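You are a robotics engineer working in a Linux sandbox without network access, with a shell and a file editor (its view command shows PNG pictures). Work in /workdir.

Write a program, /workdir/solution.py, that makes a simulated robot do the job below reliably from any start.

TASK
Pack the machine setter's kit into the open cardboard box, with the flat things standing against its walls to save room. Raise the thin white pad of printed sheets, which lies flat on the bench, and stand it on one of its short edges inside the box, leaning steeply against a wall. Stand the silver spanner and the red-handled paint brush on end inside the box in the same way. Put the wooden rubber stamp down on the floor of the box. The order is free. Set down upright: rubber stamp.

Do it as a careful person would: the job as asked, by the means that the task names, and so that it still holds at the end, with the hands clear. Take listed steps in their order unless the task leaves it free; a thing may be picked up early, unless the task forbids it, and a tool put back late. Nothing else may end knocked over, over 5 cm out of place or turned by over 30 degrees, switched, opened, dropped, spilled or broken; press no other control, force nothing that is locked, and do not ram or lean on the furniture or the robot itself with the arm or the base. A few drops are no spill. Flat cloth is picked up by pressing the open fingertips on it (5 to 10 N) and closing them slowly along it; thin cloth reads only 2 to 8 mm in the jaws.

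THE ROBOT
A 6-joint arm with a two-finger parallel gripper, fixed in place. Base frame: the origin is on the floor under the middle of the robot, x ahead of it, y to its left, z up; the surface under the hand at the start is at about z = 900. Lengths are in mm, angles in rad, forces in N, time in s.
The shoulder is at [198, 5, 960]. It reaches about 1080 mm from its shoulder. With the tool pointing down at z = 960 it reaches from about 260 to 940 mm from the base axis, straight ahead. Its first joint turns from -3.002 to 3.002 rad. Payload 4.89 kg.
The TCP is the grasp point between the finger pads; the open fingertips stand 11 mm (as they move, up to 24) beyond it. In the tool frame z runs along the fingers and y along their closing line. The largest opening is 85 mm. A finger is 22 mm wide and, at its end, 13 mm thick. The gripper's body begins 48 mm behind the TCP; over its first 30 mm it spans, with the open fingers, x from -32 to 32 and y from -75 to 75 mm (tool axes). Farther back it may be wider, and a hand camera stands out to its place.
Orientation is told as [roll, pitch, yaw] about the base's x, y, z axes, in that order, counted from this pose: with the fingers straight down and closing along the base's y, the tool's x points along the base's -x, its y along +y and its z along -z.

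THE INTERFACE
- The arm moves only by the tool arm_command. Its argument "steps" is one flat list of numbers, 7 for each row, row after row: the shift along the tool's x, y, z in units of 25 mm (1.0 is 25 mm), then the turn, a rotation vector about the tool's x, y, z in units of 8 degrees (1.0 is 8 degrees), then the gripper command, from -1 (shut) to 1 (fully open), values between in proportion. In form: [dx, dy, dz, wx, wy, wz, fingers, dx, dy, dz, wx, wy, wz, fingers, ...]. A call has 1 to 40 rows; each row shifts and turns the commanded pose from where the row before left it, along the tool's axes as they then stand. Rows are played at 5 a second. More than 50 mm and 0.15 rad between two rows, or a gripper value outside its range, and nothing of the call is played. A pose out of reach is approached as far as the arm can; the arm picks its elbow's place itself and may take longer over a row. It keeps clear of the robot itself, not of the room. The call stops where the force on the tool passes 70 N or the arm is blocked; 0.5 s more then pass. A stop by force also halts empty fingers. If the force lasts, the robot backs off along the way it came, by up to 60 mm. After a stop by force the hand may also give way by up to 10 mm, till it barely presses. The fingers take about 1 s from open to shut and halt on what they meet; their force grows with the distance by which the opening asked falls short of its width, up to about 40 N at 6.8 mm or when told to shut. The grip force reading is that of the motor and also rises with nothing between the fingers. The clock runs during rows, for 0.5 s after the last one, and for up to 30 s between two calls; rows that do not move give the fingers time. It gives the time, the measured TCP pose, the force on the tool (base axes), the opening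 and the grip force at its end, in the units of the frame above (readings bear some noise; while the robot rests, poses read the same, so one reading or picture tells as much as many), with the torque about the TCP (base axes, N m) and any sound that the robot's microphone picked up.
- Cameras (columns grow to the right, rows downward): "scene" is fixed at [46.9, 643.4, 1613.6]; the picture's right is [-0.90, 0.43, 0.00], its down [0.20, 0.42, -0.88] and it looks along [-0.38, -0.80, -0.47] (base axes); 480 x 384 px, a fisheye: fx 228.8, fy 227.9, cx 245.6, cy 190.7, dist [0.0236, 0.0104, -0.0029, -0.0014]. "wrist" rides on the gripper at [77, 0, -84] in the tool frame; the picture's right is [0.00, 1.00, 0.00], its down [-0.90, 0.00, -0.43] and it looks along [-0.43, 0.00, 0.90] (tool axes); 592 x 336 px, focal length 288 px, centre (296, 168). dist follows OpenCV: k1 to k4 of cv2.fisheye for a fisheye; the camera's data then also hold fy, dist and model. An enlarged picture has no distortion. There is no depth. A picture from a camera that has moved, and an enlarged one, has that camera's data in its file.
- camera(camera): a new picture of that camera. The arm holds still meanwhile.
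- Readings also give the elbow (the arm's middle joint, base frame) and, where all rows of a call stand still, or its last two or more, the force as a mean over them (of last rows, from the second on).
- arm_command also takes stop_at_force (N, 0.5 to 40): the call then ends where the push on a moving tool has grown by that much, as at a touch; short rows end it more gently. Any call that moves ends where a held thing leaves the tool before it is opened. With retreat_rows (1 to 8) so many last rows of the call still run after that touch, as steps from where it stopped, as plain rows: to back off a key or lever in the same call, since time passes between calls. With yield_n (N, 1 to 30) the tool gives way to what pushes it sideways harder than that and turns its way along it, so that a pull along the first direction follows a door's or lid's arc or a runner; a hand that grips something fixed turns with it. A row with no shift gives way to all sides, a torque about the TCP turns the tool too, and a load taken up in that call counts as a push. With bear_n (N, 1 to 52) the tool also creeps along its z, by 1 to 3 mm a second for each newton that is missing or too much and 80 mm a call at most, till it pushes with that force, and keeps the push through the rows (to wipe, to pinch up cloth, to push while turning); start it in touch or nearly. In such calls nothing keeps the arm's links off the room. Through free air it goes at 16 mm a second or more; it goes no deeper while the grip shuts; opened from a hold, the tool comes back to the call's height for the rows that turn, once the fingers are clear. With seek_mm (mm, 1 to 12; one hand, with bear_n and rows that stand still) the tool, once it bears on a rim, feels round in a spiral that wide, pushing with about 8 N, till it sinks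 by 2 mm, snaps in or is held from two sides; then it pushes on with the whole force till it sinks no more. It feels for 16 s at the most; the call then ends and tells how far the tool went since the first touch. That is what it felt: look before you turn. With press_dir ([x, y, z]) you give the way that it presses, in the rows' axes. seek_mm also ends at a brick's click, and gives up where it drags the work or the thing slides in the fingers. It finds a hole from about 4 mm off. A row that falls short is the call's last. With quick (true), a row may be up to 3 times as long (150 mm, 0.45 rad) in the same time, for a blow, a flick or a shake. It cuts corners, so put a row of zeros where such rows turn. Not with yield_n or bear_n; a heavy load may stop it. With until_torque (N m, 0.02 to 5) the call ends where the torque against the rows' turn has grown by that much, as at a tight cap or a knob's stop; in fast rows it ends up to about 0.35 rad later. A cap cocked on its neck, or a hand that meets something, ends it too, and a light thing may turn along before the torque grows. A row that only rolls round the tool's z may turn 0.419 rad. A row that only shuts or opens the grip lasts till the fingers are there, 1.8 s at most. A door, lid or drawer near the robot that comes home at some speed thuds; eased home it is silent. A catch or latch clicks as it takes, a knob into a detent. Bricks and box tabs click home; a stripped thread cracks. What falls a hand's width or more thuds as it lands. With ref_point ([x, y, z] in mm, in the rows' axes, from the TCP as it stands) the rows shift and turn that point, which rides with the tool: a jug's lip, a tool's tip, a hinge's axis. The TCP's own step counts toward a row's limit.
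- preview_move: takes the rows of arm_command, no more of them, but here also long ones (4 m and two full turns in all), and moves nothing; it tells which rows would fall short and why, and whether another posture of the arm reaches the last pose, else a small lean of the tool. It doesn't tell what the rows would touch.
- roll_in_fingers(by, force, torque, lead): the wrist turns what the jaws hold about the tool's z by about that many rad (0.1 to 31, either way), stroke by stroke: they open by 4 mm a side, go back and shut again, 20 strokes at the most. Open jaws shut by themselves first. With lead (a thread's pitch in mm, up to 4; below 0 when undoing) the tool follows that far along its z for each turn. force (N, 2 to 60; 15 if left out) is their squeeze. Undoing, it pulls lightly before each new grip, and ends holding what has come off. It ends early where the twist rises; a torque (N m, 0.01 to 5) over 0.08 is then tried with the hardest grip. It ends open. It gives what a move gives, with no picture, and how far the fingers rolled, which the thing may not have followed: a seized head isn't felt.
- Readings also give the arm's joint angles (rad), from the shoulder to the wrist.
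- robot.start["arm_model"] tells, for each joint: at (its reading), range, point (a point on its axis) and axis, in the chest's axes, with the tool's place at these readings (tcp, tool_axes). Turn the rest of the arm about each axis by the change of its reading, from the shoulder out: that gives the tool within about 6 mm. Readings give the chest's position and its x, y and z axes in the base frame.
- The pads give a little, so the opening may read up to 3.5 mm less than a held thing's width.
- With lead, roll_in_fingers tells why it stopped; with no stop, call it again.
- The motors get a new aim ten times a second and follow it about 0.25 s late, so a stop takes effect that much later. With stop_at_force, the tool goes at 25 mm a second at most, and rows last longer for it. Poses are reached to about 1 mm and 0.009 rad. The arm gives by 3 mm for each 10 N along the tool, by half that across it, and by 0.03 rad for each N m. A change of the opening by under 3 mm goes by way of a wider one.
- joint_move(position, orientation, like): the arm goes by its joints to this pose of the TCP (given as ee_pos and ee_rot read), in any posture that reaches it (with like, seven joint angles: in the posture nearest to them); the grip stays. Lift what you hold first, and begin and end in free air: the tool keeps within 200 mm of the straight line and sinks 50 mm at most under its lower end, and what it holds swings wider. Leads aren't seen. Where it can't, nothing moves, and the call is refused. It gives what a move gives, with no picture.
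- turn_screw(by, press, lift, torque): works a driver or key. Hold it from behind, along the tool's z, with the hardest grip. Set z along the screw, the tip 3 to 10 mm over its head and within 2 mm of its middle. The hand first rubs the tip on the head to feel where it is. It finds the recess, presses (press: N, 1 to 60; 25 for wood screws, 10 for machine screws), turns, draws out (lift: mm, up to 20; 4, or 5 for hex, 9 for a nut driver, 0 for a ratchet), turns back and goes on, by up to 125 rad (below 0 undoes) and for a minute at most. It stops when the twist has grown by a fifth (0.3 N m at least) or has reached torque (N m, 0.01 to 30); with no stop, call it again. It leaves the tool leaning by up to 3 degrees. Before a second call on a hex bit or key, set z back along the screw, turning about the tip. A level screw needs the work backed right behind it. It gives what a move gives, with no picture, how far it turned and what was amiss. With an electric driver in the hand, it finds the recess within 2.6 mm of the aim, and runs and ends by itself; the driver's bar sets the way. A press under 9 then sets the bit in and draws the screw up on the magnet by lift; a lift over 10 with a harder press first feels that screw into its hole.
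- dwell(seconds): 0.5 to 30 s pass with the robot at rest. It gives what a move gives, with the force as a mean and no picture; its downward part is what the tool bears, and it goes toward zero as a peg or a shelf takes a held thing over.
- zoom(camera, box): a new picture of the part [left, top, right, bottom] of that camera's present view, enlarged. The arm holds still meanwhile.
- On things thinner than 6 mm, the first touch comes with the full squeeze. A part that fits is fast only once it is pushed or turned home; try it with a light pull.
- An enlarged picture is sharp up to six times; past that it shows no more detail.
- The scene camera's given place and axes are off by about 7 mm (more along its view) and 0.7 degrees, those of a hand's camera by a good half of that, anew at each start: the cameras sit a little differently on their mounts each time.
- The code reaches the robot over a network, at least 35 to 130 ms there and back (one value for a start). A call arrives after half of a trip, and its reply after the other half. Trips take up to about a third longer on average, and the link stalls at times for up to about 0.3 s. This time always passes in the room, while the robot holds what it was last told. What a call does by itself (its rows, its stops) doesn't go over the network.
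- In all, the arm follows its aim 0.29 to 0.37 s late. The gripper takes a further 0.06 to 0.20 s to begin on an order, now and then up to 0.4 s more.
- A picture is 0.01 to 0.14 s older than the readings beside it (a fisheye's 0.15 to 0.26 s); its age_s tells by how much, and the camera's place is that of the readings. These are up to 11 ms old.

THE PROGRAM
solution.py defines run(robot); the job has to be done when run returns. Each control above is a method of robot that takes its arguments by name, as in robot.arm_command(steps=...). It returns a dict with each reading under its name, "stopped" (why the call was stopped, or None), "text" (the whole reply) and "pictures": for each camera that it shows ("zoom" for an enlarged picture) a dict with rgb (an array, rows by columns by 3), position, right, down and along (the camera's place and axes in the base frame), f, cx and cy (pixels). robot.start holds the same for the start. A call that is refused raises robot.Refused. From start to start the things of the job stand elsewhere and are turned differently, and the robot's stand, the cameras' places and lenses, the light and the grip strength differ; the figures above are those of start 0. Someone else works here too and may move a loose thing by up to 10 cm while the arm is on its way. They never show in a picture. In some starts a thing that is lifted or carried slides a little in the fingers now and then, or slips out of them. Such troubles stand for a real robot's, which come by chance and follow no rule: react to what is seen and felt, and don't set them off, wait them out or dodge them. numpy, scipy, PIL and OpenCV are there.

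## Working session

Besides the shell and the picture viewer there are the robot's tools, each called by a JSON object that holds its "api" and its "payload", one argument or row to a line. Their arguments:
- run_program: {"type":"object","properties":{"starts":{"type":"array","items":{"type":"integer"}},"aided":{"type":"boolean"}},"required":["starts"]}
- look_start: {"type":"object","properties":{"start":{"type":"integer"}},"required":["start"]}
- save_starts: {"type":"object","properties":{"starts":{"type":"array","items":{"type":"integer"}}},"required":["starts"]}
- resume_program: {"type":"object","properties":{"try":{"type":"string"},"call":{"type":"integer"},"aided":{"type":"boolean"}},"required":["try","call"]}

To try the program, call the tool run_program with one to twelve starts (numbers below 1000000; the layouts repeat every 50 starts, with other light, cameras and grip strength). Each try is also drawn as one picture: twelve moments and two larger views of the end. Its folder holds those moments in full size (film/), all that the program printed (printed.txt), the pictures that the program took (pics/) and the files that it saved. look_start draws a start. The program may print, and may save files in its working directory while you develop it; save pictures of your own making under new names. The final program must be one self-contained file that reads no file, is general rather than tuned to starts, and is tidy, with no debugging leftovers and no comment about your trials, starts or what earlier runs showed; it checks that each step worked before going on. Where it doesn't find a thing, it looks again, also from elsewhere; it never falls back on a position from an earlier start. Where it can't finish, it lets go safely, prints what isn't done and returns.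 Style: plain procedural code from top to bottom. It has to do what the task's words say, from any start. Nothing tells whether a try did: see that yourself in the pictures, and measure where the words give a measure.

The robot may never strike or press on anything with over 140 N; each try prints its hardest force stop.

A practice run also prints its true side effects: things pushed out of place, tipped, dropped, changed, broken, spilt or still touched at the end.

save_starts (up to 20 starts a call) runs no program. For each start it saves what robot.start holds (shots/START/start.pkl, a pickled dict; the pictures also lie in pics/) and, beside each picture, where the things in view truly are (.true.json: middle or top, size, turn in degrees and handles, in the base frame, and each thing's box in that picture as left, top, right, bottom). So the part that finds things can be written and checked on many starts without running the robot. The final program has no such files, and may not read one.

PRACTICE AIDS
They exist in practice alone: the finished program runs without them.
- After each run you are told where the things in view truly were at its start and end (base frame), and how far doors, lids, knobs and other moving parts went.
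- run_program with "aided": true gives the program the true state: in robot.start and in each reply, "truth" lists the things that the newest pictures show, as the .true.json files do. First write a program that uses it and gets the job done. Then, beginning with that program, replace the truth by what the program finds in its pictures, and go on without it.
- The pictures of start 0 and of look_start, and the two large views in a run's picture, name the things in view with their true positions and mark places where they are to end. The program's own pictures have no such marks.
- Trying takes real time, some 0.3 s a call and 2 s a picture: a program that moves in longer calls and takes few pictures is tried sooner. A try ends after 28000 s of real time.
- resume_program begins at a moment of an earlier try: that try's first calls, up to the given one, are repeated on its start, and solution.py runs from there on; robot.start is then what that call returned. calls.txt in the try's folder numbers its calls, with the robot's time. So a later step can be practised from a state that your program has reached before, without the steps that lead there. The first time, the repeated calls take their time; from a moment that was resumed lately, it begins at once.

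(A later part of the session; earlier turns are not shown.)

```bash
cd /workdir/src; cat a_head.py b_pics.py
```

```text
"""Pack the machine setter's kit into the open cardboard box.

The hand camera surveys the bench, calibrates itself and maps what stands about. The stamp is set on
the floor of the box. Spanner and brush are gripped at a slant, turned on end and leant on a wall.
The pad is too wide for the jaws, so it is slid over the bench's edge, pinched there and leant too.

Lengths are in mm and angles in rad. A pose is a 4 x 4 matrix in the base frame. A thing's frame has
its origin in its middle and x along its length; z points up while it rests as it does on the bench.
"""
from itertools import islice, product
from types import SimpleNamespace

import cv2
import numpy as np
from scipy import ndimage
from scipy.optimize import least_squares, minimize
from scipy.spatial import cKDTree
from scipy.spatial.transform import Rotation

EX, EY, EZ = np.eye(3)
DEG = np.pi / 180

# The robot.
TOOL_DOWN = np.diag([-1.0, 1.0, -1.0])
ARM_BASE = np.array([60.0, 0.0, 960.0])
UPPER_ARM, FOREARM, SIDE_STEP, WRIST_LINK, HAND_LENGTH = 425.0, 392.0, 134.0, 100.0, 242.0
JOINT_LOW = np.array([-2.6, -0.6, 0.3, -1.05, 0.35, -3.02])
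JOINT_HIGH = np.array([2.6, 1.85, 2.76, 4.65, 2.79, 3.02])
CAMERA_MOUNT = np.array([[0, -0.9027, -0.4303, 77], [1, 0, 0, 0], [0, -0.4303, 0.9027, -85], [0, 0, 0, 1]])
MAST_HEAD = np.array([-63.0, -198.0, 1530.0])
SHUT, OPEN = 0.0, 85.0

# The bench, the box and the kit.
BENCH_Z, FLOOR_Z, RIM_Z = 900.0, 906.0, 1100.0
BOX_HALF = np.array([130.5, 100.5])
RIM_HALF = BOX_HALF + 7
BOX_SKIRT = 28.0
BACK_DEPTH = 440.0
SIZE = {"stamp": (62, 32, 78), "spanner": (174, 30, 9), "brush": (220, 51, 17), "pad": (148, 105, 6)}
KNOB_Z, KNOB_RADIUS = 22.0, 17.0

# How things are held: the end that will stand on the floor, the place of the grip, and a cost.
HOLDS = {"spanner": ((1, -48, 0), (-1, 30, 10)), "brush": ((1, -72, 0), (-1, 35, 10))}
SLANT = {"spanner": 47, "brush": 42}
BALANCE = {"spanner": (0, -25, 25), "brush": (28, -70)}
ORDER = ("stamp", "brush", "spanner", "pad")
HOVER = 70.0
LEAN = 14 * DEG
PRESS_GAP, PINCH_GAP, PINCH = 72.0, 44.0, 28 * DEG
PAD_GAP, PAD_FOOT, PAD_TILT = 15.0, 44.0, 20 * DEG

# Pictures are laid out on a plane in cells of this size, and each cell is rated for these traits.
CELL = 1.5
TRAITS = ("seen", "red", "warm", "dark", "vivid", "spine", "ink", "shade", "busy")

FACE_Z = {"spanner": 4, "brush": 13, "pad": 6}
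SURE = {"box": 0.4, "stamp": 0.66, "spanner": 0.56, "brush": 0.55, "pad": 0.55, "held": 0.3, "packed": 0.3,
        "rim": 0.25}

job = SimpleNamespace()


class Setback(Exception):
    """A step did not work; the thing in hand has to be looked for and tackled afresh."""


# ---------------------------------------------------------------- geometry

def unit(v):
    return v / np.linalg.norm(v, axis=-1, keepdims=True)


def heading(angle):
    return np.array([np.cos(angle), np.sin(angle), 0.0])


def wrap(angle):
    return (angle + np.pi) % (2 * np.pi) - np.pi


def turn(axis, angle):
    """Rotation matrices about a unit axis, for one angle or many."""
    k = np.cross(np.eye(3), axis)
    angle = np.asarray(angle, float)[..., None, None]
    return np.eye(3) + np.sin(angle) * k + (1 - np.cos(angle)) * (k @ k)


def pose(place, axes=np.eye(3)):
    place = np.asarray(place, float)
    T = np.zeros(np.broadcast_shapes(place.shape[:-1], axes.shape[:-2]) + (4, 4))
    T[..., :3, :3], T[..., :3, 3], T[..., 3, 3] = axes, place, 1
    return T


def flat_pose(x, y, z, yaw):
    return pose([x, y, z], turn(EZ, yaw))


def yaw_of(T):
    return np.arctan2(T[1, 0], T[0, 0])


def shifted(T, by):
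    return pose(by) @ T


def placed(T, points):
    """Points given in the frame T, told in the base frame."""
    return np.asarray(points, float) @ np.swapaxes(T[..., :3, :3], -1, -2) + T[..., None, :3, 3]


def within(T, points):
    """Points given in the base frame, told in the frame T."""
    return (np.asarray(points, float) - T[:3, 3]) @ T[:3, :3]


def tool_axes(z, y):
    z = unit(z)
    y = unit(y - z * (y @ z))
    return np.column_stack([np.cross(y, z), y, z])


def tool_at(point, local, axes):
    """The pose with these axes that puts its point `local` on `point`."""
    return pose(point - axes @ np.asarray(local, float), axes)


def line(stations, step=15.0, swing=0.08):
    """Poses along straight legs through the stations, the first one included."""
    poses = [stations[0][None]]
    for a, b in zip(stations, stations[1:]):
        shift = b[:3, 3] - a[:3, 3]
        spin = Rotation.from_matrix(a[:3, :3].T @ b[:3, :3]).as_rotvec()
        count = int(max(np.linalg.norm(shift) / step, np.linalg.norm(spin) / swing)) + 1
        t = np.linspace(0, 1, count + 1)[1:, None]
        poses.append(pose(a[:3, 3] + t * shift, a[:3, :3] @ Rotation.from_rotvec(t * spin).as_matrix()))
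    return np.concatenate(poses)


# ---------------------------------------------------------------- the arm and its room

def arm_frames(Q):
    """For rows of joint angles: the tool's poses, and the arm's corner points from shoulder to wrist."""
    base = turn(EZ, Q[:, 0])
    upper = base @ turn(EY, Q[:, 1])
    fore = base @ turn(EY, Q[:, 1] + Q[:, 2])
    wrist = base @ turn(EY, Q[:, 1] + Q[:, 2] - Q[:, 3])
    side = base[..., 1]
    shoulder = ARM_BASE + SIDE_STEP * side
    elbow = ARM_BASE + UPPER_ARM * upper[..., 2]
    cuff = elbow + FOREARM * fore[..., 2]
    centre = cuff + SIDE_STEP * side + WRIST_LINK * wrist[..., 0]
    axes = wrist @ turn(EX, np.pi / 2 - Q[:, 4]) @ TOOL_DOWN @ turn(EZ, Q[:, 5])
    corners = [shoulder, elbow + SIDE_STEP * side, elbow, cuff, cuff + SIDE_STEP * side, centre]
    return pose(centre + HAND_LENGTH * axes[..., 2], axes), np.stack(corners, 1)


def joints_for(poses):
    """Joint angles for rows of tool poses, elbow up; None if one of them is out of reach."""
    centre = poses[:, :3, 3] - HAND_LENGTH * poses[:, :3, 2] - ARM_BASE
    radius = np.hypot(centre[:, 0], centre[:, 1])
    if radius.min() < SIDE_STEP + 90:
        return None
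    q1 = np.arctan2(centre[:, 1], centre[:, 0]) - np.arcsin(SIDE_STEP / radius)
    axes = turn(EZ, -q1) @ poses[:, :3, :3]
    q5 = np.arccos(np.clip(axes[:, 1, 2], -1, 1))
    pitch = np.arctan2(-axes[:, 0, 2], -axes[:, 2, 2])
    out = np.sqrt(radius ** 2 - SIDE_STEP ** 2) - WRIST_LINK * np.cos(pitch)
    up = centre[:, 2] + WRIST_LINK * np.sin(pitch)
    bend = (out ** 2 + up ** 2 - UPPER_ARM ** 2 - FOREARM ** 2) / (2 * UPPER_ARM * FOREARM)
    if np.abs(bend).max() > 1:
        return None
    q3 = np.arccos(bend)
    q2 = np.arctan2(out, up) - np.arctan2(FOREARM * np.sin(q3), UPPER_ARM + FOREARM * bend)
    roll = TOOL_DOWN @ turn(EX, q5 - np.pi / 2) @ turn(EY, -pitch) @ axes
    q6 = np.unwrap(np.arctan2(roll[:, 1, 0], roll[:, 0, 0]))
    Q = np.column_stack([q1, q2, q3, q2 + q3 - pitch, q5, q6])
    return Q if np.all((Q > JOINT_LOW) & (Q < JOINT_HIGH)) else None


def tip_z(gap):
    """How far the fingertips stand beyond the TCP at this opening."""
    return np.sqrt(57.5 ** 2 - (gap / 2 - 5.5) ** 2) - 33.3


def finger_balls(gap):
    return np.array([(x, side * (gap / 2 + 6.5), tip_z(gap) - back, 7)
                     for x, side, back in product((-4.5, 4.5), (-1, 1), (7, 19, 32))])


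def hand_balls(gap):
    """Balls (x, y, z, radius) in the tool frame that fill the hand behind its fingers."""
    balls = [(0, 0, -110, 42), (0, 0, -140, 42), (0, 0, -180, 44), (0, 0, -220, 48), (0, 0, -255, 50),
             (82, 0, -97, 22), (55, 0, -115, 12)]
    for side in (-1, 1):
        balls += [(0, side * 63, z, 13) for z in (-44, -58, -72, -86)]
        balls += [(0, side * (gap / 2 + 20), tip_z(gap) - 50, 12), (0, side * 20, -80, 32),
                  (0, side * (gap / 2 + 5), tip_z(gap) - 54, 19)]
    return np.array(balls, float)


def half_width(name, x):
    """Half the width of a flat thing at x along its length."""
    if name == "pad":
        return SIZE["pad"][1] / 2 + 0 * x
    if name == "spanner":
        return np.interp(x, [-87, -84, -80, -76.5, -72, -66, 40, 59, 65, 73, 80, 87],
                         [0, 7, 10, 10.5, 9.5, 6.3, 6.3, 8, 12.5, 14.5, 13, 7])
    return np.interp(x, [-110, -105, -96, -82, -62, -38, -27, -8, 14, 52, 110],
                     [0, 8, 12.5, 14.8, 12.8, 9.5, 11, 19, 24.5, 24.5, 25.5])


def thing_balls(name):
    """Balls (x, y, z, radius) in a thing's own frame that fill it."""
    length, _, height = SIZE[name]
    if name == "stamp":
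        base = [(x, y, -29, 10) for x in (-23, -8, 8, 23) for y in (-8, 8)]
        return np.array(base + [(0, 0, -8, 10), (0, 0, 6, 11), (0, 0, KNOB_Z, KNOB_RADIUS)], float)
    radius = height / 2
    balls = []
    for x in np.linspace(radius - length / 2, length / 2 - radius, 13):
        half = max(half_width(name, x) - radius, 0)
        balls += [(x, y, 0, radius) for y in np.linspace(-half, half, int(half / 8) + 2)]
    return np.array(balls)


def moved_balls(T, balls):
    return np.column_stack([placed(T, balls[:, :3]), balls[:, 3]])


def outside(*overshoots):
    """Signed distance from a block, given how far a point lies beyond each of its faces."""
    overshoots = np.array(np.broadcast_arrays(*overshoots))
    return np.linalg.norm(np.maximum(overshoots, 0), axis=0) + np.minimum(overshoots.max(0), 0)


def from_bench(points):
    """Distance from the bench and from the handles on its front."""
    depth, z = within(job.bench, points)[..., 0], points[..., 2]
    return np.minimum(outside(-depth, z - BENCH_Z), outside(-depth - 30, z - BENCH_Z + 45))


def from_mast(points):
    """Distance from the mast behind the arm and from the housing on top of it."""
    offset = points - MAST_HEAD
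    return np.minimum(np.linalg.norm(offset[..., :2], axis=-1) - 20, np.linalg.norm(offset, axis=-1) - 118)


def from_box(points):
    """Distance from the box's walls with their turned-down flaps."""
    beyond = np.abs(within(job.box, points)[..., :2]) - BOX_HALF
    skirt = np.interp(points[..., 2:], [RIM_Z - 100, RIM_Z], [BOX_SKIRT, 8])
    return outside(-np.max(beyond, -1), outside(*np.moveaxis(beyond - skirt, -1, 0)), points[..., 2] - RIM_Z)


def from_others(points, but):
    """Distance from the mapped clutter, the unmapped back of the bench and the kit but one thing."""
    depth, along = np.moveaxis(within(job.bench, points)[..., :2], -1, 0)
    distance = BACK_DEPTH - depth
    for name, T in job.things.items():
        there = within(job.bench, T[:3, 3])
        nook = np.minimum(there[0] + 130 - depth, 220 - np.abs(along - there[1]))
        distance = np.maximum(distance, np.minimum(nook, 1250 - points[..., 2]))
    distance = np.minimum(distance, job.clutter.query(points, distance_upper_bound=110)[0])
    for name, T in job.things.items():
        if name != but:
            balls = moved_balls(T, thing_balls(name))
            gaps, nearest = cKDTree(balls[:, :3]).query(points)
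            distance = np.minimum(distance, gaps - balls[nearest, 3])
    return distance


def link_balls(corners):
    """The middles and radii of balls that fill the arm's links, for rows of its corner points."""
    shoulder, outer, elbow, cuff, wrist, centre = np.moveaxis(corners, 1, 0)
    side = (outer - elbow) / SIDE_STEP
    ridge = 35 * side + 33 * np.cross(side, unit(outer - shoulder))
    links = [(shoulder, outer, 10, 54, 54), (outer, elbow, 4, 60, 60), (elbow, cuff, 10, 58, 42), (cuff, wrist, 4, 48, 48),
             (wrist, centre, 3, 45, 45), (shoulder + ridge, outer + ridge, 14, 30, 30)]
    return (np.concatenate([np.linspace(a, b, count, axis=1) for a, b, count, *_ in links], 1),
            np.concatenate([np.linspace(first, last, count) for *_, count, first, last in links]))


def room_at(Q, gap, name=None, grip=None, touching=False):
    """Least free space about the arm for each row of joint angles.

    name is the thing being worked on and grip its pose in the tool, if it moves with the hand.
    With touching, the fingers and that thing are meant to come close to the bench and the box.
    """
    poses, corners = arm_frames(Q)
    links, link_radii = link_balls(corners)
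    tips = finger_balls(gap)
    if grip is not None:
        tips = np.vstack([tips, moved_balls(grip, thing_balls(name))])
    balls = np.vstack([tips, hand_balls(gap)])
    points = np.concatenate([placed(poses, balls[:, :3]), links], 1)
    fixed = np.minimum(from_bench(points), from_box(points))
    if touching:
        fixed[:, :len(tips)] = np.inf
    room = np.min([fixed, from_mast(points), from_others(points, name)], 0) - np.concatenate([balls[:, 3], link_radii])
    front = np.nonzero(balls[:, 2] > -150)[0]
    from_links = np.linalg.norm(points[:, front, None] - links[:, None, :24], axis=-1).min(-1)
    return np.minimum(room.min(1), (from_links - balls[front, 3] - 55).min(1))


def room_along(stations, gap, name=None, grip=None, touching=False):
    """Least free space on straight legs through the stations; minus infinity if out of reach."""
    Q = joints_for(line(stations))
    return -np.inf if Q is None else room_at(Q, gap, name, grip, touching).min()


def best_plan(plans, least=3.0, enough=22.0):
    """Of (cost, legs, plan) the plan with the best balance of cost and room, or None.

    legs holds the arguments of room_along for each stretch that has to be free.
    """
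    best, best_worth = None, -np.inf
    for cost, legs, plan in sorted(plans, key=lambda entry: entry[0]):
        if enough - cost <= best_worth:
            break
        room = enough
        for leg in legs:
            room = min(room, room_along(*leg))
            if room < least or room - cost <= best_worth:
                break
        else:
            best, best_worth = plan, room - cost
    return best


# ---------------------------------------------------------------- moving

def note(reply):
    axes = Rotation.from_euler("xyz", reply["ee_rot"]).as_matrix() @ TOOL_DOWN
    job.tool = pose(reply["ee_pos"], axes)
    job.joints = np.delete(np.array(reply["joint angles"], float), 2)
    job.width = reply["grip_width"]
    job.reply = reply


def play(poses, gaps=None, **options):
    """Send one row for each pose; returns why the arm stopped early, or None."""
    gaps = [job.gap] * len(poses) if gaps is None else gaps
    for first in range(0, len(poses), 40):
        steps = []
        for T, job.gap in zip(poses[first:first + 40], gaps[first:first + 40]):
            change = np.linalg.inv(job.aim) @ T
            spin = Rotation.from_matrix(change[:3, :3]).as_rotvec()
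            steps += [*(change[:3, 3] / 25), *(spin / (8 * DEG)), np.clip(2 * job.gap / OPEN - 1, -1, 1)]
            job.aim = T
        reply = job.robot.arm_command(steps=[float(value) for value in steps], **options)
        note(reply)
        stopped = reply["stopped"] or ("out of reach" if "out of reach" in reply["text"] else None)
        if stopped or "bear_n" in options or np.linalg.norm(job.aim[:3, 3] - job.tool[:3, 3]) > 12:
            job.aim = job.tool
        if stopped:
            return stopped
    return None
< truncated lines 359-400 >
...space(a, b, 9))[0]
        shift = np.linalg.norm(np.diff(probe[:, :3, 3], axis=0), axis=1).max()
        spin = Rotation.from_matrix(np.swapaxes(probe[:-1, :3, :3], 1, 2) @ probe[1:, :3, :3]).magnitude().max()
        path.append(np.linspace(a, b, int(8 * max(shift / 32, spin / 0.12)) + 2)[1:])
    return np.concatenate(path)


def clear_path(path):
    """Whether the arm keeps its distance from everything along a path; it may be closer at the ends."""
    load = (job.width, job.held, job.grip if job.held else None)
    way = np.cumsum(np.linalg.norm(np.diff(path, axis=0, prepend=path[:1]), axis=1))
    first, last = room_at(path[[0, -1]], *load) - 2
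    margin = np.minimum(np.minimum(first + 40 * way, last + 40 * (way[-1] - way)), 22)
    return all(np.all(room_at(path[::every], *load) >= margin[::every]) for every in (5, 1))


def low_routes(start, end):
    """Routes that carry a thing low along the front of the bench, and raise and turn it late."""
    ends = arm_frames(np.array([start, end]))[0]
    middles = (ends @ job.grip)[:, :3, 3]
    first, last = within(job.bench, middles)[:, 1]
    for share, depth, higher in product((0, 0.25, 0.45, 0.6, 0.75), (110, 170, 230), (0, 60)):
        place = placed(job.bench, [[depth, first + share * (last - first), 0]])[0]
        corners = []
        for T, middle, rise_by in zip(ends, middles, (higher, -higher)):
            swing = np.diff([np.arctan2(*(point - ARM_BASE)[1::-1]) for point in (middle, place)])[0]
            corners.append(joints_for(flat_pose(*place[:2], middle[2] + rise_by, swing) @ shifted(T, -middle)[None]))
        if all(corner is not None for corner in corners):
            yield [start, corners[0][0], corners[1][0], end]


def route_costs(routes):
    """How long routes are; with a thing in the hand, stretches count the more the worse a fall there would be."""
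    shares = np.linspace(0, 1, 8)[:, None]
    Q = np.concatenate([routes[:, i, None] * (1 - shares) + routes[:, i + 1, None] * shares for i in range(3)], 1)
    lengths = np.linalg.norm(np.diff(Q, axis=1) * [2, 1.5, 1, 1, 1, 1], axis=2)
    if not job.held:
        return lengths.sum(1)
    middles = (arm_frames(Q[:, 1:].reshape(-1, 6))[0] @ job.grip)[:, :3, 3]
    depth, _, height = within(job.bench, middles).T
    off_bench = np.interp(depth - height / 6, [-150, 0, 60], [12, 4, 0]) + np.interp(depth + height / 6, [260, 380], [0, 3])
    over_box = np.interp((np.abs(within(job.box, middles)[:, :2]) - BOX_HALF).max(1), [0, 110], [2, 0])
    return (lengths * ((0.3 + height / 300) * (1 + over_box) + off_bench).reshape(lengths.shape)).sum(1)


def route_to(goal):
    """A free path in joint space to a tool pose, direct or by way of other postures; None if there is none."""
    start, end = job.joints, joints_for(goal[None])[0]
    routes = [np.linspace(start, end, 4)] + (list(low_routes(start, end)) if job.held else [])
    for spread in np.linspace(0.05, 0.7, 500):
        shares = np.sort(job.dice.uniform(0, 1, (2, 1)), 0) + job.dice.normal(0, spread / 2, (2, 6))
        bulge = job.dice.normal(0, spread, (job.dice.integers(1, 3), 6)) * [0.3, 0.6, 0.6, 0.8, 0.5, 0.3]
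        corners = start + np.clip(shares, 0, 1) * (end - start) + bulge
        routes.append([start, *np.clip(corners, JOINT_LOW, JOINT_HIGH), end])
    routes = np.array(routes)
    for route in routes[np.argsort(route_costs(routes))]:
        path = joint_path(route)
        if clear_path(path):
            return path
    return None


def path_poses(path, goal):
    return np.concatenate([line([job.aim, *arm_frames(path[1:])[0]], 45, 0.14)[1:], [goal]])


def travel(goal):
    """Go to a tool pose through free air, rising first if there is no way from here."""
    if joints_for(goal[None]) is None:
        raise Setback("a place is out of the arm's reach")
    for _ in range(5):
        path = route_to(goal)
        if path is not None:
            return play_through(path_poses(path, goal))
        higher = shifted(job.aim, 60 * EZ)
        if joints_for(higher[None]) is None or creep(higher, force=8):
            break
    raise Setback("there is no free way for the arm")


# ---------------------------------------------------------------- pictures

def view_of(picture):
    """A picture of the hand camera with its pose as given and as calibrated."""
    given = pose(picture["position"], np.column_stack([picture["right"], picture["down"], picture["along"]]))
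    lens = np.array([[picture["f"], 0, picture["cx"] - 0.5], [0, picture["f"], picture["cy"] - 0.5], [0, 0, 1]])
    view = SimpleNamespace(rgb=np.asarray(picture["rgb"], np.uint8), lens=lens, given=given, tool=job.tool,
                           pose=given @ job.camera_fix)
    view.free = hand_free(view, job.width)
    return view


def snap():
    return view_of(job.robot.camera(camera="wrist")["pictures"]["wrist"])


def pixels(view, points):
    seen = within(view.pose, points) @ view.lens.T
    return seen[..., :2] / np.maximum(seen[..., 2:], 1e-3)


def rays(view, spots, camera=None):
    spots = np.concatenate([spots, np.ones_like(spots[..., :1])], -1)
    return unit(spots @ np.linalg.inv(view.lens).T @ (view.pose if camera is None else camera)[:3, :3].T)


def at_height(view, spots, z):
    way = rays(view, np.asarray(spots, float))
    return view.pose[:3, 3] + way * ((z - view.pose[2, 3]) / way[..., 2])[..., None]


def plane_map(view, plane):
    """The homography from (x, y) in the frame `plane` to pixels."""
    return view.lens @ (np.linalg.inv(view.pose) @ plane)[:3, [0, 1, 3]]


def sample(image, spots):
    """Values of an image at spots (x, y) given as rows or as a grid; zero outside it."""
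    grid = np.asarray(spots, np.float32)
    values = cv2.remap(image, grid.reshape(-1, grid.shape[-2], 2), None, cv2.INTER_LINEAR)
    return values.reshape(grid.shape[:-1] + image.shape[2:])


def blot(mask, view, points, value):
    """Fill the outline that a convex body has in the view."""
    points = points[within(view.pose, points)[:, 2] > 10]
    if len(points) > 2:
        hull = cv2.convexHull(pixels(view, points).astype(np.float32))
        cv2.fillConvexPoly(mask, np.round(hull * 8).astype(np.int32), value, cv2.LINE_8, 3)


def block(xs, ys, zs):
    return np.array(list(product(xs, ys, zs)), float)


def hand_free(view, gap):
    """Mask of the pixels that the hand does not hide."""
    free = np.ones(view.rgb.shape[:2], np.uint8)
    half, tip = gap / 2, tip_z(gap)
    slack = 2.0 if job.calibrated else 7.0
    parts = [((-11, 11), (half, half + 13), (tip - 42, tip)), ((-19, 19), (half - 2, half + 32), (tip - 66, tip - 41)),
             ((-11, 11), (52, 76), (-60, -32))]
    for side, (xs, ys, zs) in product((-1, 1), parts):
        corners = block(*(np.add(span, (-slack, slack)) for span in (xs, ys, zs))) * [1, side, 1]
        blot(free, view, placed(view.tool, corners), 0)
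    return free


def blur(image, sigma):
    return cv2.GaussianBlur(image, (0, 0), sigma)


def log_colour(view):
    return np.log(view.rgb.astype(np.float32) + 20) - job.cast


def camera_pose(place, target, top, drop=0.0):
    """The tool pose for a camera at `place` with its picture's top toward `top`, and the target
    seen `drop` rad above the picture's middle."""
    along = unit(target - place)
    right = unit(np.cross(along, top))
    axes = np.column_stack([right, np.cross(along, right), along]) @ turn(EX, -drop)
    return pose(place, axes) @ np.linalg.inv(CAMERA_MOUNT)


# ---------------------------------------------------------------- the survey

def sweep_to(spot, tilt):
    """Swing the camera high over a spot, looking `tilt` rad outward, and take a picture; None if it can't."""
    out = unit((spot - ARM_BASE) * [1, 1, 0])
    for z in np.arange(1430, 1300, -10):
        place = np.array([spot[0], spot[1], z])
        goal = camera_pose(place, place + out * np.tan(tilt) - EZ, turn(EZ, 12 * DEG) @ out)
        Q = joints_for(goal[None])
        if Q is not None:
            path = joint_path([job.joints, Q[0]])
            links, radii = link_balls(arm_frames(path)[1])
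            room = (from_mast(links) - radii).min(1)
            if room.min() >= min(room[0], 6):
                play(path_poses(path, goal))
                return snap()
    return None


def edge_points(view):
    """Where the pale bench top meets the blue floor, on the plane of the top."""
    colour = blur(view.rgb.astype(np.float32), 0.8)
    blue = (colour[..., 2] - colour[..., 0]) / (colour[..., 2] + colour[..., 0] + 10)
    floor = cv2.morphologyEx((blue > 0.27).astype(np.uint8), cv2.MORPH_OPEN, np.ones((5, 5)))
    shade = colour[..., 0]
    bright, dark = cv2.dilate(shade, np.ones((7, 7))), cv2.erode(shade, np.ones((7, 7)))
    pale = cv2.morphologyEx(((np.abs(blue) < 0.15) & (shade > 80)).astype(np.uint8), cv2.MORPH_OPEN, np.ones((7, 7)))
    near = (cv2.dilate(floor, np.ones((7, 7))) & cv2.dilate(pale, np.ones((7, 7))) & view.free) > 0
    level = np.where(near, shade - (bright + dark) / 2, np.nan)
    spots = []
    for step, a, b in (((1, 0), level[:, :-1], level[:, 1:]), ((0, 1), level[:-1], level[1:])):
        v, u = np.nonzero(a * b < 0)
        spots.append(np.column_stack([u, v]) + np.outer(a[v, u] / (a[v, u] - b[v, u]), step))
    return at_height(view, np.vstack(spots), BENCH_Z)


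def find_bench(views):
    """Set the bench's frame: origin on its front edge, x into the bench, y along the edge."""
    points = np.vstack([edge_points(view) for view in views])[:, :2]
    most, bins = 0, np.arange(200, 650, 3)
    for angle in np.arange(-65, 65, 0.5) * DEG:
        counts = np.convolve(np.histogram(points @ heading(angle)[:2], bins)[0], [1, 2, 1], "same")
        if counts.max() > most:
            most, edge = counts.max(), (angle, bins[counts.argmax()] + 1.5)
    if most < 150:
        return False
    for width in (6, 3, 2):
        on_edge = points[np.abs(points @ heading(edge[0])[:2] - edge[1]) < width]
        edge = least_squares(lambda e: on_edge @ heading(e[0])[:2] - e[1], edge, loss="soft_l1").x
    job.bench = pose(heading(edge[0]) * edge[1] + BENCH_Z * EZ, turn(EZ, edge[0]))
    job.bench_ends = np.percentile(on_edge @ job.bench[:2, 1], [0.5, 99.5])
    return True


def ray_miss(a, b, spots_a, spots_b, fix):
    """For matched spots of two views: by how many pixels their rays miss, and at what height."""
    camera_a, camera_b = a.given @ fix, b.given @ fix
    way_a, way_b = rays(a, spots_a, camera_a), rays(b, spots_b, camera_b)
    base, normal = camera_b[:3, 3] - camera_a[:3, 3], np.cross(way_a, way_b)
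    sine = np.linalg.norm(normal, axis=1)
    far_a, far_b = ((np.cross(base, way) * normal).sum(1) / sine ** 2 for way in (way_b, way_a))
    return normal @ base / sine / np.hypot(far_a, far_b) * a.lens[0, 0], camera_a[2, 3] + far_a * way_a[:, 2]


def calibrate(views):
    """Find how the camera really sits on the hand, from features that several views share."""
    sift = cv2.SIFT_create(1200, contrastThreshold=0.02, enable_precise_upscale=True)
    marks = [sift.detectAndCompute(cv2.cvtColor(view.rgb, cv2.COLOR_RGB2GRAY), view.free) for view in views]
    pairs = []
    for i, j in zip(*np.triu_indices(len(views), 1)):
        base = np.linalg.norm(views[i].given[:3, 3] - views[j].given[:3, 3])
        if not 60 < base < 600 or min(len(marks[i][0]), len(marks[j][0])) < 10:
            continue
        found = [m for m, n in cv2.BFMatcher().knnMatch(marks[i][1], marks[j][1], k=2) if m.distance < 0.8 * n.distance]
        if len(found) >= 5:
            spots_a = np.array([marks[i][0][m.queryIdx].pt for m in found])
            spots_b = np.array([marks[j][0][m.trainIdx].pt for m in found])
            miss, z = ray_miss(views[i], views[j], spots_a, spots_b, np.eye(4))
            sound = (np.abs(miss) < 8) & (z > 700) & (z < 1200)
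            pairs.append((views[i], views[j], spots_a[sound], spots_b[sound]))

    def fix_of(x):
        return pose(x[:3], Rotation.from_rotvec(x[3:] * 0.002).as_matrix())

    def misses(x):
        return np.concatenate([ray_miss(*pair, fix_of(x))[0] for pair in pairs] + [0.08 * x])

    x = np.zeros(6)
    for scale in (2.0, 0.7, 0.3):
        x = least_squares(misses, x, loss="cauchy", f_scale=scale).x
    job.camera_fix, job.calibrated = fix_of(x), True
    for view in views:
        view.pose = view.given @ job.camera_fix


def balance_white(views):
    """Find the camera's colour cast from the grey of the bench."""
    colours = np.vstack([np.log(view.rgb[::4, ::4].reshape(-1, 3) + 20.0) for view in views])
    tints = colours - colours.mean(1, keepdims=True)
    pale = (np.abs(tints).max(1) < 0.12) & (colours.min(1) > np.log(140)) & (colours.max(1) < np.log(255))
    job.cast = np.median(tints[pale], 0).astype(np.float32)


def surface_points(views, masks):
    """Points on the edges of whatever stands on the bench, by sweeping a plane through the views."""
    heights = np.arange(BENCH_Z - 16, BENCH_Z + 180, 8)
    details = []
    for view, mask in zip(views, masks):
        grey = log_colour(view).mean(2)
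        detail = blur(grey, 0.9) - blur(grey, 2.5)
        details.append(detail / np.sqrt(cv2.blur(detail ** 2, (7, 7)) + 1e-5) * mask)
    clouds = []
    for view, detail in zip(views, details):
        others = np.argsort([np.linalg.norm(other.pose[:3, 3] - view.pose[:3, 3]) for other in views])[1:5]
        v, u = np.nonzero(detail ** 2 > 0.7)
        v, u = v[(u + v) % 2 == 0], u[(u + v) % 2 == 0]
        scores = np.zeros((len(heights), len(others), len(u)), np.float32)
        for (k, z), (n, other) in product(enumerate(heights), enumerate(others)):
            warp = plane_map(views[other], pose(z * EZ)) @ np.linalg.inv(plane_map(view, pose(z * EZ)))
            seen = cv2.warpPerspective(details[other], warp, detail.shape[::-1], flags=cv2.WARP_INVERSE_MAP | 1)
            unlike = cv2.subtract(seen, detail)
            scores[k, n] = 1 - cv2.blur(cv2.multiply(unlike, unlike), (7, 7))[v, u]
        scores = np.sort(scores, 1)[:, -2:].mean(1)
        level, best = scores.argmax(0), scores.max(0)
        rival = np.where(np.abs(np.arange(len(heights))[:, None] - level) > 2, scores, -1).max(0)
        sure = (best > 0.62) & (best - rival > 0.2) & (level > 0)
        clouds.append(at_height(view, np.column_stack([u, v])[sure], heights[level[sure]]))
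    points = np.vstack(clouds)
    votes = sum((cKDTree(cloud).query(points, distance_upper_bound=7)[0] < 7).astype(int) for cloud in clouds)
    return points[votes >= 2]


def survey_views(shift=0.0):
    """Pictures from a zigzag above the bench, from its left end to its right."""
    views = []
    for count, along in enumerate(np.arange(680, -640, -90) + shift):
        spot = placed(job.bench, [[240 if count % 2 else 130, along, 0]])[0] - ARM_BASE
        spot *= min(1, (790 if count % 2 else 700) / np.hypot(*spot[:2]))
        views.append(sweep_to(spot + ARM_BASE, (4 if count % 2 else -7) * DEG))
    return [view for view in views if view]
```

```bash
cd /workdir/src; sed -n 355,402p a_head.py
```

```text
            job.aim = job.tool
        if stopped:
            return stopped
    return None


def check_hold():
    if job.held and job.width < 0.4 * job.held_width:
        raise Setback(f"the {job.held} slipped out of the fingers")


def play_through(poses, **options):
    stopped = play(poses, **options)
    check_hold()
    if stopped:
        raise Setback(f"the arm was stopped: {stopped}")


def go(*stations, step=25.0, **options):
    """Move straight through the stations, by `step` mm a row."""
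    play_through(line([job.aim, *stations], step, min(0.12, step / 200))[1:], **options)


def set_gap(gap, pace=17.0):
    """Open or shut the fingers by `pace` mm a row."""
    gaps = np.linspace(job.width, gap, int(abs(gap - job.width) / pace) + 2)[1:].tolist() + [gap] * 3
    play([job.aim] * len(gaps), gaps)


def creep(*stations, force=4.0, step=5.0):
    """Move slowly through the stations till something is touched; tells whether that happened."""
    stopped = play(line([job.aim, *stations], step)[1:], stop_at_force=force)
    check_hold()
    return stopped is not None


def feel_down(limit, force=2.5):
    """Sink very slowly by up to `limit` mm; tells whether something was touched."""
    return creep(shifted(job.aim, -limit * EZ), force=force, step=1.0)


def joint_path(corners):
    """Joint angles along straight legs in joint space, close enough together to be rows."""
    path = [corners[0][None]]
    for a, b in zip(corners, corners[1:]):
        probe = arm_frames(np.linspace(a, b, 9))[0]
        shift = np.linalg.norm(np.diff(probe[:, :3, 3], axis=0), axis=1).max()
        spin = Rotation.from_matrix(np.swapaxes(probe[:-1, :3, :3], 1, 2) @ probe[1:, :3, :3]).magnitude().max()
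```

```bash
cd /workdir/src; cat c_find.py c_grip.py
```

```text
# ---------------------------------------------------------------- finding things

def ramp(value, low, high):
    return np.clip((value - low) / (high - low), 0, 1)


def warmth(colour):
    """How much each pixel has the hue of wood or cardboard."""
    red, green, blue = np.moveaxis(colour, -1, 0)
    return ramp(red - blue, 0.17, 0.31) * ramp(red - blue, 0.85, 0.72) * ramp(red - green, 0.48, 0.38)


def traits_of(colour, level):
    """Maps of the TRAITS, and two of edge direction, for a picture laid out in cells."""
    red, green, blue = np.moveaxis(colour, -1, 0)
    grey = colour.mean(2)
    dx, dy = (cv2.Sobel(grey, cv2.CV_32F, *order, scale=1 / 8) for order in ((1, 0), (0, 1)))
    power = blur(dx * dx + dy * dy, 1.0)
    tint = blur(blue - (red + green) / 2, 0.8)
    return np.array([
        np.ones_like(grey),
        ramp(red - green, 0.45, 0.75),
        warmth(colour),
        ramp(level - grey, 0.7, 1.1),
        ramp(np.abs(red - blue), 0.25, 0.45),
        ramp(cv2.morphologyEx(tint, cv2.MORPH_TOPHAT, np.ones((9, 9))), 0.03, 0.2),
        ramp(blur(cv2.morphologyEx(grey, cv2.MORPH_BLACKHAT, np.ones((7, 7))), 1.5), 0.015, 0.08),
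        ramp(cv2.morphologyEx(blur(grey, 1.0), cv2.MORPH_BLACKHAT, np.ones((21, 21))), 0.05, 0.5),
        power / (power + 0.025 ** 2),
        blur(dx * dx - dy * dy, 1.0) / (power + 0.025 ** 2),
        blur(2 * dx * dy, 1.0) / (power + 0.025 ** 2)])


def trait_maps(views, plane, half, masks):
    """The traits on a patch of a plane, blended over the views; the last 12 are edges by direction."""
    x, y = np.meshgrid(*(np.arange(-reach, reach + CELL, CELL, np.float32) for reach in half))
    points = placed(plane, np.dstack([x, y, 0 * x]))
    sums = np.zeros((len(TRAITS) + 2,) + x.shape, np.float32)
    for view, mask in zip(views, masks):
        spots = pixels(view, points).astype(np.float32)
        seen = cv2.erode(sample(mask, spots), np.ones((5, 5))) > 0
        if seen.any():
            rows, columns = np.nonzero(seen)
            part = np.s_[max(rows.min() - 8, 0):rows.max() + 8, max(columns.min() - 8, 0):columns.max() + 8]
            far = np.linalg.norm(points[part] - view.pose[:3, 3], axis=-1)
            colour = blur(log_colour(view), max(0.5, 0.4 * CELL * view.lens[0, 0] / far[seen[part]].min()))
            laid_out = cv2.remap(colour, spots[part], None, cv2.INTER_LINEAR, borderMode=cv2.BORDER_REPLICATE)
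            traits = traits_of(laid_out, np.percentile(colour[view.free > 0].mean(1), 80))
            sums[:, part[0], part[1]] += traits * (seen[part] * (1000 / far) ** 4).astype(np.float32)
    maps = sums / np.maximum(sums[0], 1e-6)
    edges = [maps[-2] * np.cos(angle) + maps[-1] * np.sin(angle) for angle in np.arange(12) * np.pi / 6]
    return np.concatenate([maps[:-2], edges]).astype(np.float32)


def outline(name, grown=0.0, count=48):
    """Points (x, y, direction of the normal) round a thing as seen from above."""
    if name in ("spanner", "brush"):
        x = np.linspace(-0.5, 0.5, 60) * SIZE[name][0]
        side = np.column_stack([x, half_width(name, x)])
        corners = np.vstack([side * [1, -1], side[::-1]])
    else:
        half = RIM_HALF if name == "box" else np.array(SIZE[name][:2]) / 2
        corners = np.array([(-1, -1), (1, -1), (1, 1), (-1, 1)]) * half
    corners = np.vstack([corners, corners[0]])
    legs = np.diff(corners, axis=0)
    way = np.concatenate([[0], np.cumsum(np.linalg.norm(legs, axis=1))])
    stops = (np.arange(count) + 0.5) * way[-1] / count
    leg = unit(legs[np.searchsorted(way, stops) - 1])
    normal = np.column_stack([leg[:, 1], -leg[:, 0]])
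    points = np.column_stack([np.interp(stops, way, values) for values in corners.T]) + grown * normal
    return np.column_stack([points, np.arctan2(normal[:, 1], normal[:, 0])])


def probe_rows(cues):
    """One row for each spot of each cue (trait, weight, spots, ...); the spots share their cue's weight."""
    return np.array([(*spot, (*TRAITS, "edge").index(trait), weight / len(spots), *more)
                     for trait, weight, spots, *more in cues for spot in spots])


def looks_of(name):
    """What a thing looks like from above: rows of x, y, direction, trait and weight."""
    def patch(xs, ys):
        return block(xs, ys, [0])

    rim = outline(name)
    if name == "box":
        cues = [("warm", 0.7, outline(name, -3)), ("warm", -0.7, outline(name, 3)), ("warm", 0.3, outline(name, -15)),
                ("warm", -0.3, outline(name, 15))]
    elif name == "spanner":
        body = patch(range(-60, 61, 10), [0])
        ends = patch([-106, -99, 101, 108], [-5, 0, 5])
        cues = [("edge", 0.5, rim), ("shade", 0.2, body), ("shade", 0.2, patch([-78, -75], [-1.5, 1.5])),
                ("busy", 0.1, patch([64, 72, 80], [-11, 11])), ("busy", -0.5, outline(name, 13)), ("shade", -0.4, ends),
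                ("vivid", -0.5, body), ("dark", -0.2, body)]
    elif name == "brush":
        cues = [("edge", 0.3, rim), ("red", 0.4, outline(name, -6)[rim[:, 0] < 9]), ("red", -0.3, outline(name, 6)),
                ("dark", 0.3, patch([59, 82, 104], [-19, 0, 19])), ("dark", -0.3, outline(name, 6)),
                ("red", -0.1, patch([21, 46], [-15, 0, 15])), ("dark", -0.1, patch([21, 46], [-15, 0, 15]))]
    else:
        text = np.vstack([patch([-58, -46, 14, 26], range(-40, 21, 12)), patch(range(-60, 61, 12), [36])])
        blank = np.vstack([patch([-12, -2, 62], range(-40, 21, 12)), patch([48], [-40, -28, 8, 20])])
        cues = [("edge", 0.45, rim), ("spine", 0.2, patch(range(-66, 67, 12), [51])), ("ink", 0.35, text),
                ("ink", -0.35, blank), ("vivid", -0.5, text), ("dark", -0.5, text)]
    return probe_rows(cues)


def probes_at(looks, yaw):
    """Cell offsets and map numbers of a thing's probes when it is turned by yaw."""
    direction = np.round((looks[:, 2] + yaw) * 12 / np.pi) % 12
    layers = looks[:, 3] + np.where(looks[:, 3] == len(TRAITS), direction, 0)
    return looks[:, :2] @ turn(EZ, yaw)[:2, :2].T / CELL, layers.astype(int)


def match(looks, views, masks, plane, half, bonus=0.0):
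    """The best (likeness, pose) of a thing that has these looks in the plane, its middle within `half` of the origin.

    A pose close to the plane's own frame is preferred by the bonus.
    """
    border = int(np.linalg.norm(looks[:, :2], axis=1).max() / (2 * CELL)) + 2
    half = (np.ceil(np.array(half) / (2 * CELL)) + border) * 2 * CELL
    maps = trait_maps(views, plane, half, masks)
    coarse = np.array([cv2.pyrDown(layer) for layer in maps])
    height, width = np.array(coarse.shape[1:]) - 2 * border
    best, best_yaw = np.full((height, width), -1, np.float32), np.zeros((height, width))
    for yaw in np.arange(0, 360, 4) * DEG:
        offsets, layers = probes_at(looks, yaw)
        score = np.zeros_like(best)
        for (u, v), layer, weight in zip(np.round(offsets / 2).astype(int) + border, layers, looks[:, 4]):
            cv2.scaleAdd(coarse[layer, v:v + height, u:u + width], weight, score, score)
        best_yaw[score > best] = yaw
        best = np.maximum(best, score)
    seeds = [np.zeros(3)]
    for _ in range(3):
        v, u = np.unravel_index(best.argmax(), best.shape)
        seeds += [np.array([*((np.array([u, v]) + border) * 2 * CELL - half), 60 * (best_yaw[v, u] - flip)])
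                  for flip in (0, np.pi)]
        cv2.circle(best, (int(u), int(v)), 8, -1, -1)

    def probe(x, layers):
        spots = probes_at(looks, x[2] / 60)[0] + (x[:2] + half) / CELL
        return ndimage.map_coordinates(maps, [layers, spots[:, 1], spots[:, 0]], order=1)

    found = []
    for seed in seeds:
        layers = probes_at(looks, seed[2] / 60)[1]
        fit = climb(lambda x: probe(x, layers) @ looks[:, 4], seed, 2.0)
        likeness = probe(fit, layers) @ looks[:, 4] / max(probe(fit, 0 * layers) @ np.maximum(looks[:, 4], 0), 0.6)
        close = np.hypot(*fit[:2]) < 12 and abs(wrap(fit[2] / 60)) < 0.15
        found.append((likeness + bonus * close, likeness, plane @ flat_pose(*fit[:2], 0, fit[2] / 60)))
    return max(found, key=lambda entry: entry[0])[1:]


def climb(worth, start, step):
    """The nearest summit of a function."""
    simplex = start + np.vstack([0 * start, step * np.eye(len(start))])
    options = dict(initial_simplex=simplex, xatol=0.05, fatol=1e-4)
    return minimize(lambda x: -worth(x), start, method="Nelder-Mead", options=options).x


STAMP_RESTS = [pose(39 * EZ), pose(16.5 * EZ, turn(EX, 89 * DEG)), pose(24 * EZ, turn(EY, 103 * DEG))]


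def stamp_shape(view, T):
    """Mask of the pixels that the stamp would fill."""
    ring = np.array([heading(angle) for angle in np.arange(8) * np.pi / 4])
    knob = [ring * KNOB_RADIUS * np.cos(lift) + (KNOB_Z + KNOB_RADIUS * np.sin(lift)) * EZ
            for lift in np.array([-0.6, 0, 0.6, 1.2])]
    shape = np.zeros(view.free.shape, np.uint8)
    for part in (block((-31, 31), (-16, 16), (-36, -17)), np.vstack([7 * ring - 17 * EZ, 10 * ring + 10 * EZ]), np.vstack(knob)):
        blot(shape, view, placed(T, part), 1)
    return shape


def stamp_likeness(cuts, T):
    """How much more wood the views show within the stamp's outline than just round it."""
    sums = np.zeros(4)
    for cut in cuts:
        shape = stamp_shape(cut, T)
        ring = cv2.dilate(shape, np.ones((7, 7))) - shape
        sums += [np.vdot(area, values) for area in (shape, ring) for values in (cut.wood, cut.free)]
    return sums[0] / max(sums[1], 350 * len(cuts)) - sums[2] / max(sums[3], 1)


def cut_out(view, wood, mask, point):
    """The surroundings of a point in a view, at a fixed scale."""
    scale = np.linalg.norm(point - view.pose[:3, 3]) / view.lens[0, 0] / CELL
    warp = np.diag([scale, scale, 1])
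    warp[:2, 2] = 55 - scale * pixels(view, point)
    wood, free = (cv2.warpAffine(np.float32(image), warp[:2], (110, 110)) for image in (wood * mask, mask))
    return SimpleNamespace(pose=view.pose, lens=warp @ view.lens, wood=wood, free=free)


def match_stamp(views, masks, woods, ground, allowed, rests):
    """The likeliest (likeness, pose) of the stamp on the level `ground`, at a place that is allowed."""
    seeds = []
    for view, mask, wood in zip(views, masks, woods):
        blobs = cv2.morphologyEx(np.uint8(wood > 0.5) * mask, cv2.MORPH_OPEN, np.ones((3, 3)))
        _, _, stats, middles = cv2.connectedComponentsWithStats(blobs)
        for area, point in zip(stats[1:, 4], at_height(view, middles[1:], ground + 30)):
            area *= (within(view.pose, point)[2] / view.lens[0, 0]) ** 2
            if 900 < area < 7000 and allowed(point) and all(np.linalg.norm(point - seed) > 15 for seed in seeds):
                seeds.append(point)
    found = [(0.0, None)]
    for seed in seeds:
        order = np.argsort([np.linalg.norm(view.pose[:3, 3] - seed) for view in views])
        cuts = [cut_out(views[k], woods[k], masks[k], seed) for k in order]
        cuts = [cut for cut in cuts if cut.free[40:70, 40:70].mean() > 0.4][:4]
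        trials = [(stamp_likeness(cuts, flat_pose(*seed[:2], ground, yaw) @ rest), yaw, rest)
                  for rest in rests for yaw in np.arange(12) * np.pi / 6]
        for likeness, yaw, rest in sorted(trials, key=lambda trial: -trial[0])[:4]:
            if likeness > 0.25:
                def stand(x):
                    return flat_pose(x[0], x[1], ground, x[2] / 25) @ rest
                T = stand(climb(lambda x: stamp_likeness(cuts, stand(x)), np.array([*seed[:2], 25 * yaw]), 5.0))
                found.append((stamp_likeness(cuts, T), T))
    return max(found, key=lambda entry: entry[0])


def beside_box(view):
    """Mask of the pixels that neither the hand nor the box hides."""
    across = np.linspace(-1, 1, 9)
    walls = block(*np.outer(RIM_HALF + 3, across), np.linspace(0, RIM_Z - BENCH_Z, 6))
    flaps = block(*np.outer(BOX_HALF + BOX_SKIRT, across), [95])
    mask = view.free.copy()
    blot(mask, view, placed(job.box, np.vstack([walls, flaps])), 0)
    return mask


def beside_held(view):
    """Mask of the pixels that neither the hand nor what it holds hides."""
    mask = view.free.copy()
    if job.held:
        corners = block(*np.outer(np.array(SIZE[job.held]) / 2 + 6, (-1, 1)))
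        blot(mask, view, placed(view.tool @ job.grip, corners), 0)
    return mask


def box_in_place(views):
    """Whether the box's rim shows where it is thought to be, on each side that the views see from within."""
    rim = shifted(job.box, (RIM_Z - BENCH_Z) * EZ)
    rings = np.array([outline("box", grown, 240) for grown in range(-9, 10, 3)])
    points, normals = placed(rim, rings * [1, 1, 0]), rings[0, :, 2]
    steps, counts = 0, 0
    for view in views:
        spots = pixels(view, points)
        x, y = (rings[0, :, :2] - within(rim, view.pose[:3, 3])[:2]).T
        seen = (sample(np.float32(beside_held(view)), spots).min(0) > 0.99) & (x * np.cos(normals) + y * np.sin(normals) > 15)
        wood = sample(warmth(blur(log_colour(view), 0.7)), spots)
        steps, counts = steps + (wood[:-2] - wood[2:]) * seen, counts + seen
    sides = [side for side in np.round(normals / (np.pi / 2)) % 4 == np.arange(4)[:, None] if counts[side].sum() > 8]
    contrasts = [steps[:, side].sum(1).max() / counts[side].sum() for side in sides]
    log("rim", np.array(contrasts) * 100)
    return min(contrasts, default=0) > SURE["rim"]


def close_looks(name):
    """What a thing looks like from near: rows of x, y, direction, trait, weight and z."""
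    def circle(x, radius, span=3.0, middle=np.pi):
        angles = middle + np.linspace(-span, span, 20)
        return np.column_stack([x + radius * np.cos(angles), radius * np.sin(angles), angles])

    rim = outline(name, -0.5 * (name == "brush"), 120)
    if name == "spanner":
        notch = placed(flat_pose(74, 0, 105 * DEG, 15 * DEG), block(range(-1, 12, 2), (-6.5, 6.5), [0]))
        cues = [("edge", 0.25, rim[np.abs(rim[:, 0] + 3) < 58], 0.5), ("edge", 0.35, circle(74, 14.3, 2.5, 195 * DEG), 1.5),
                ("edge", 0.1, notch, 1), ("edge", 0.05, circle(74.5, 6.2, 1.0, 195 * DEG), 2),
                ("edge", 0.15, circle(-76.5, 10.5), 3), ("edge", 0.2, circle(-76.5, 7.3), 2)]
        for weight, xs in ((0.15, range(41, 49)), (0.15, range(-27, 13, 2)), (-0.25, [*range(16, 37, 2), 52, 54, 56]),
                           (-0.05, range(-45, -31, 2))):
            cues += [(trait, weight, block(xs, (-1.5, 1.5), [0]), 1.5) for trait in ("edge", "busy")]
    elif name == "brush":
        handle = (rim[:, 0] > -100) & (rim[:, 0] < 12)
        across = np.arange(-18, 19, 4)
        cues = [("edge", 0.35, rim[rim[:, 0] > -100], 1.5), ("edge", 0.15, circle(-96.5, 13, 1.3), 10),
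                ("edge", 0.1, block([14], across, [0]), 8.5), ("edge", 0.1, block([52.5], across, [0]), 7),
                ("edge", 0.15, circle(-100.5, 3.4), 9),
                ("red", 0.25, outline(name, -2.5, 120)[handle], 1.5), ("red", -0.25, outline(name, 1.5, 120)[handle], 1.5),
                ("red", 0.1, block([11.5], across, [0]), 8.5), ("red", -0.1, block([16.5], across, [0]), 8.5)]
    elif name == "pad":
        cues = [("edge", 1.0, rim, 3)]
    else:
        cues = [("edge", 0.6, rim[np.abs(rim[:, 0]) > 14], -19), ("edge", 0.4, circle(0, KNOB_RADIUS), KNOB_Z)]
    return probe_rows(cues)


def fit_close(name, views, poses_for, grids, costs):
    """The likeliest (likeness, numbers) for a thing, among the poses that rows of numbers stand for.

    poses_for(view, numbers) gives the poses in the base frame. grids holds the values to try for each
    number, and costs how much less likely a unit of it is.
    """
    looks = close_looks(name)
    points = looks[:, [0, 1, 5]]
    ahead = points + np.column_stack([-np.sin(looks[:, 2]), np.cos(looks[:, 2]), 0 * looks[:, 2]])
    maps = []
    for view in views:
        traits = traits_of(blur(log_colour(view), 0.6), 0)
        maps.append(np.dstack(traits[[0, 1, -3, -2, -1]]) * view.free[..., None])

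    def likeness(numbers):
        total = 0
        for view, layers in zip(views, maps):
            poses = poses_for(view, numbers)
            spots = pixels(view, placed(poses, points))
            u, v = np.moveaxis(unit(pixels(view, placed(poses, ahead)) - spots), -1, 0)
            seen, red, busy, straight, diagonal = np.moveaxis(sample(layers, spots), -1, 0)
            edge = straight * (v * v - u * u) - diagonal * 2 * u * v + 0.35 * (1 - seen)
            traits = [looks[:, 3] == TRAITS.index(trait) for trait in ("red", "busy")]
            total = total + np.select(traits, [red, busy], edge) @ looks[:, 4]
        return total / len(views) - np.abs(numbers) @ costs

    steps = np.array([grid[1] - grid[0] for grid in grids])
    trials = np.array(list(product(*grids)))
    scores = np.concatenate([likeness(part) for part in np.array_split(trials, len(trials) // 1000 + 1)])
    fits = [climb(lambda x: likeness(x[None] * steps)[0], trial / steps, 0.7) * steps for trial in trials[np.argsort(-scores)[:6]]]
    return max(((likeness(fit[None])[0], fit) for fit in fits), key=lambda entry: entry[0])


def grip_seen(view, doubt):
    """How the spanner or the brush now sits in the fingers, in which it can pivot and slide: (likeness, grip)."""
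    pivot = pose(within(job.grip, [0, 0, tip_z(job.width) - 4]) * EX)
    centred = pose(job.grip[:3, 3] * [1, 0, 1], tool_axes(job.grip[:3, 2] * [1, 0, 1], job.grip[:3, 1] * EY))

    def grips(numbers):
        pitch, yaw, along, aside = numbers.T
        swing = pose(np.zeros(3), turn(EY, pitch * DEG) @ turn(EZ, yaw * DEG))
        return centred @ pivot @ swing @ pose(np.outer(along, EX) + np.outer(aside, EY)) @ np.linalg.inv(pivot)

    grids = [np.arange(-10, 37, 2), np.arange(-3, 4, 1.5), np.arange(-15, 31, 3), np.arange(-1, 2)]
    costs = doubt * np.array([0.002, 0.003, 0.001, 0.01])
    likeness, numbers = fit_close(job.held, [view], lambda view, numbers: view.tool @ grips(numbers), grids, costs)
    job.dbg = numbers
    return likeness, grips(numbers[None])[0]


def seen_in_box(name, views):
    """How a packed thing stands, near where it was left: (likeness, pose)."""
    rest = job.things[name]
    foot = rest[:3, 3] - SIZE[name][0] / 2 * rest[2, 0] * rest[:3, 0]

    def poses(numbers):
        x, y, yaw, lean = numbers.T
        swing = turn(EZ, yaw * DEG) @ turn(rest[:3, 1], lean * DEG)
        return pose(foot + np.outer(x, EX) + np.outer(y, EY), swing) @ shifted(rest, -foot)

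    grids = [np.arange(-15, 16, 2.5), np.arange(-15, 16, 2.5), np.arange(-6, 7, 6), np.arange(-6, 7, 2)]
    likeness, numbers = fit_close(name, views, lambda view, numbers: poses(numbers), grids, [0.002, 0.002, 0.003, 0.003])
    job.dbg = numbers
    return likeness, poses(numbers[None])[0]
```

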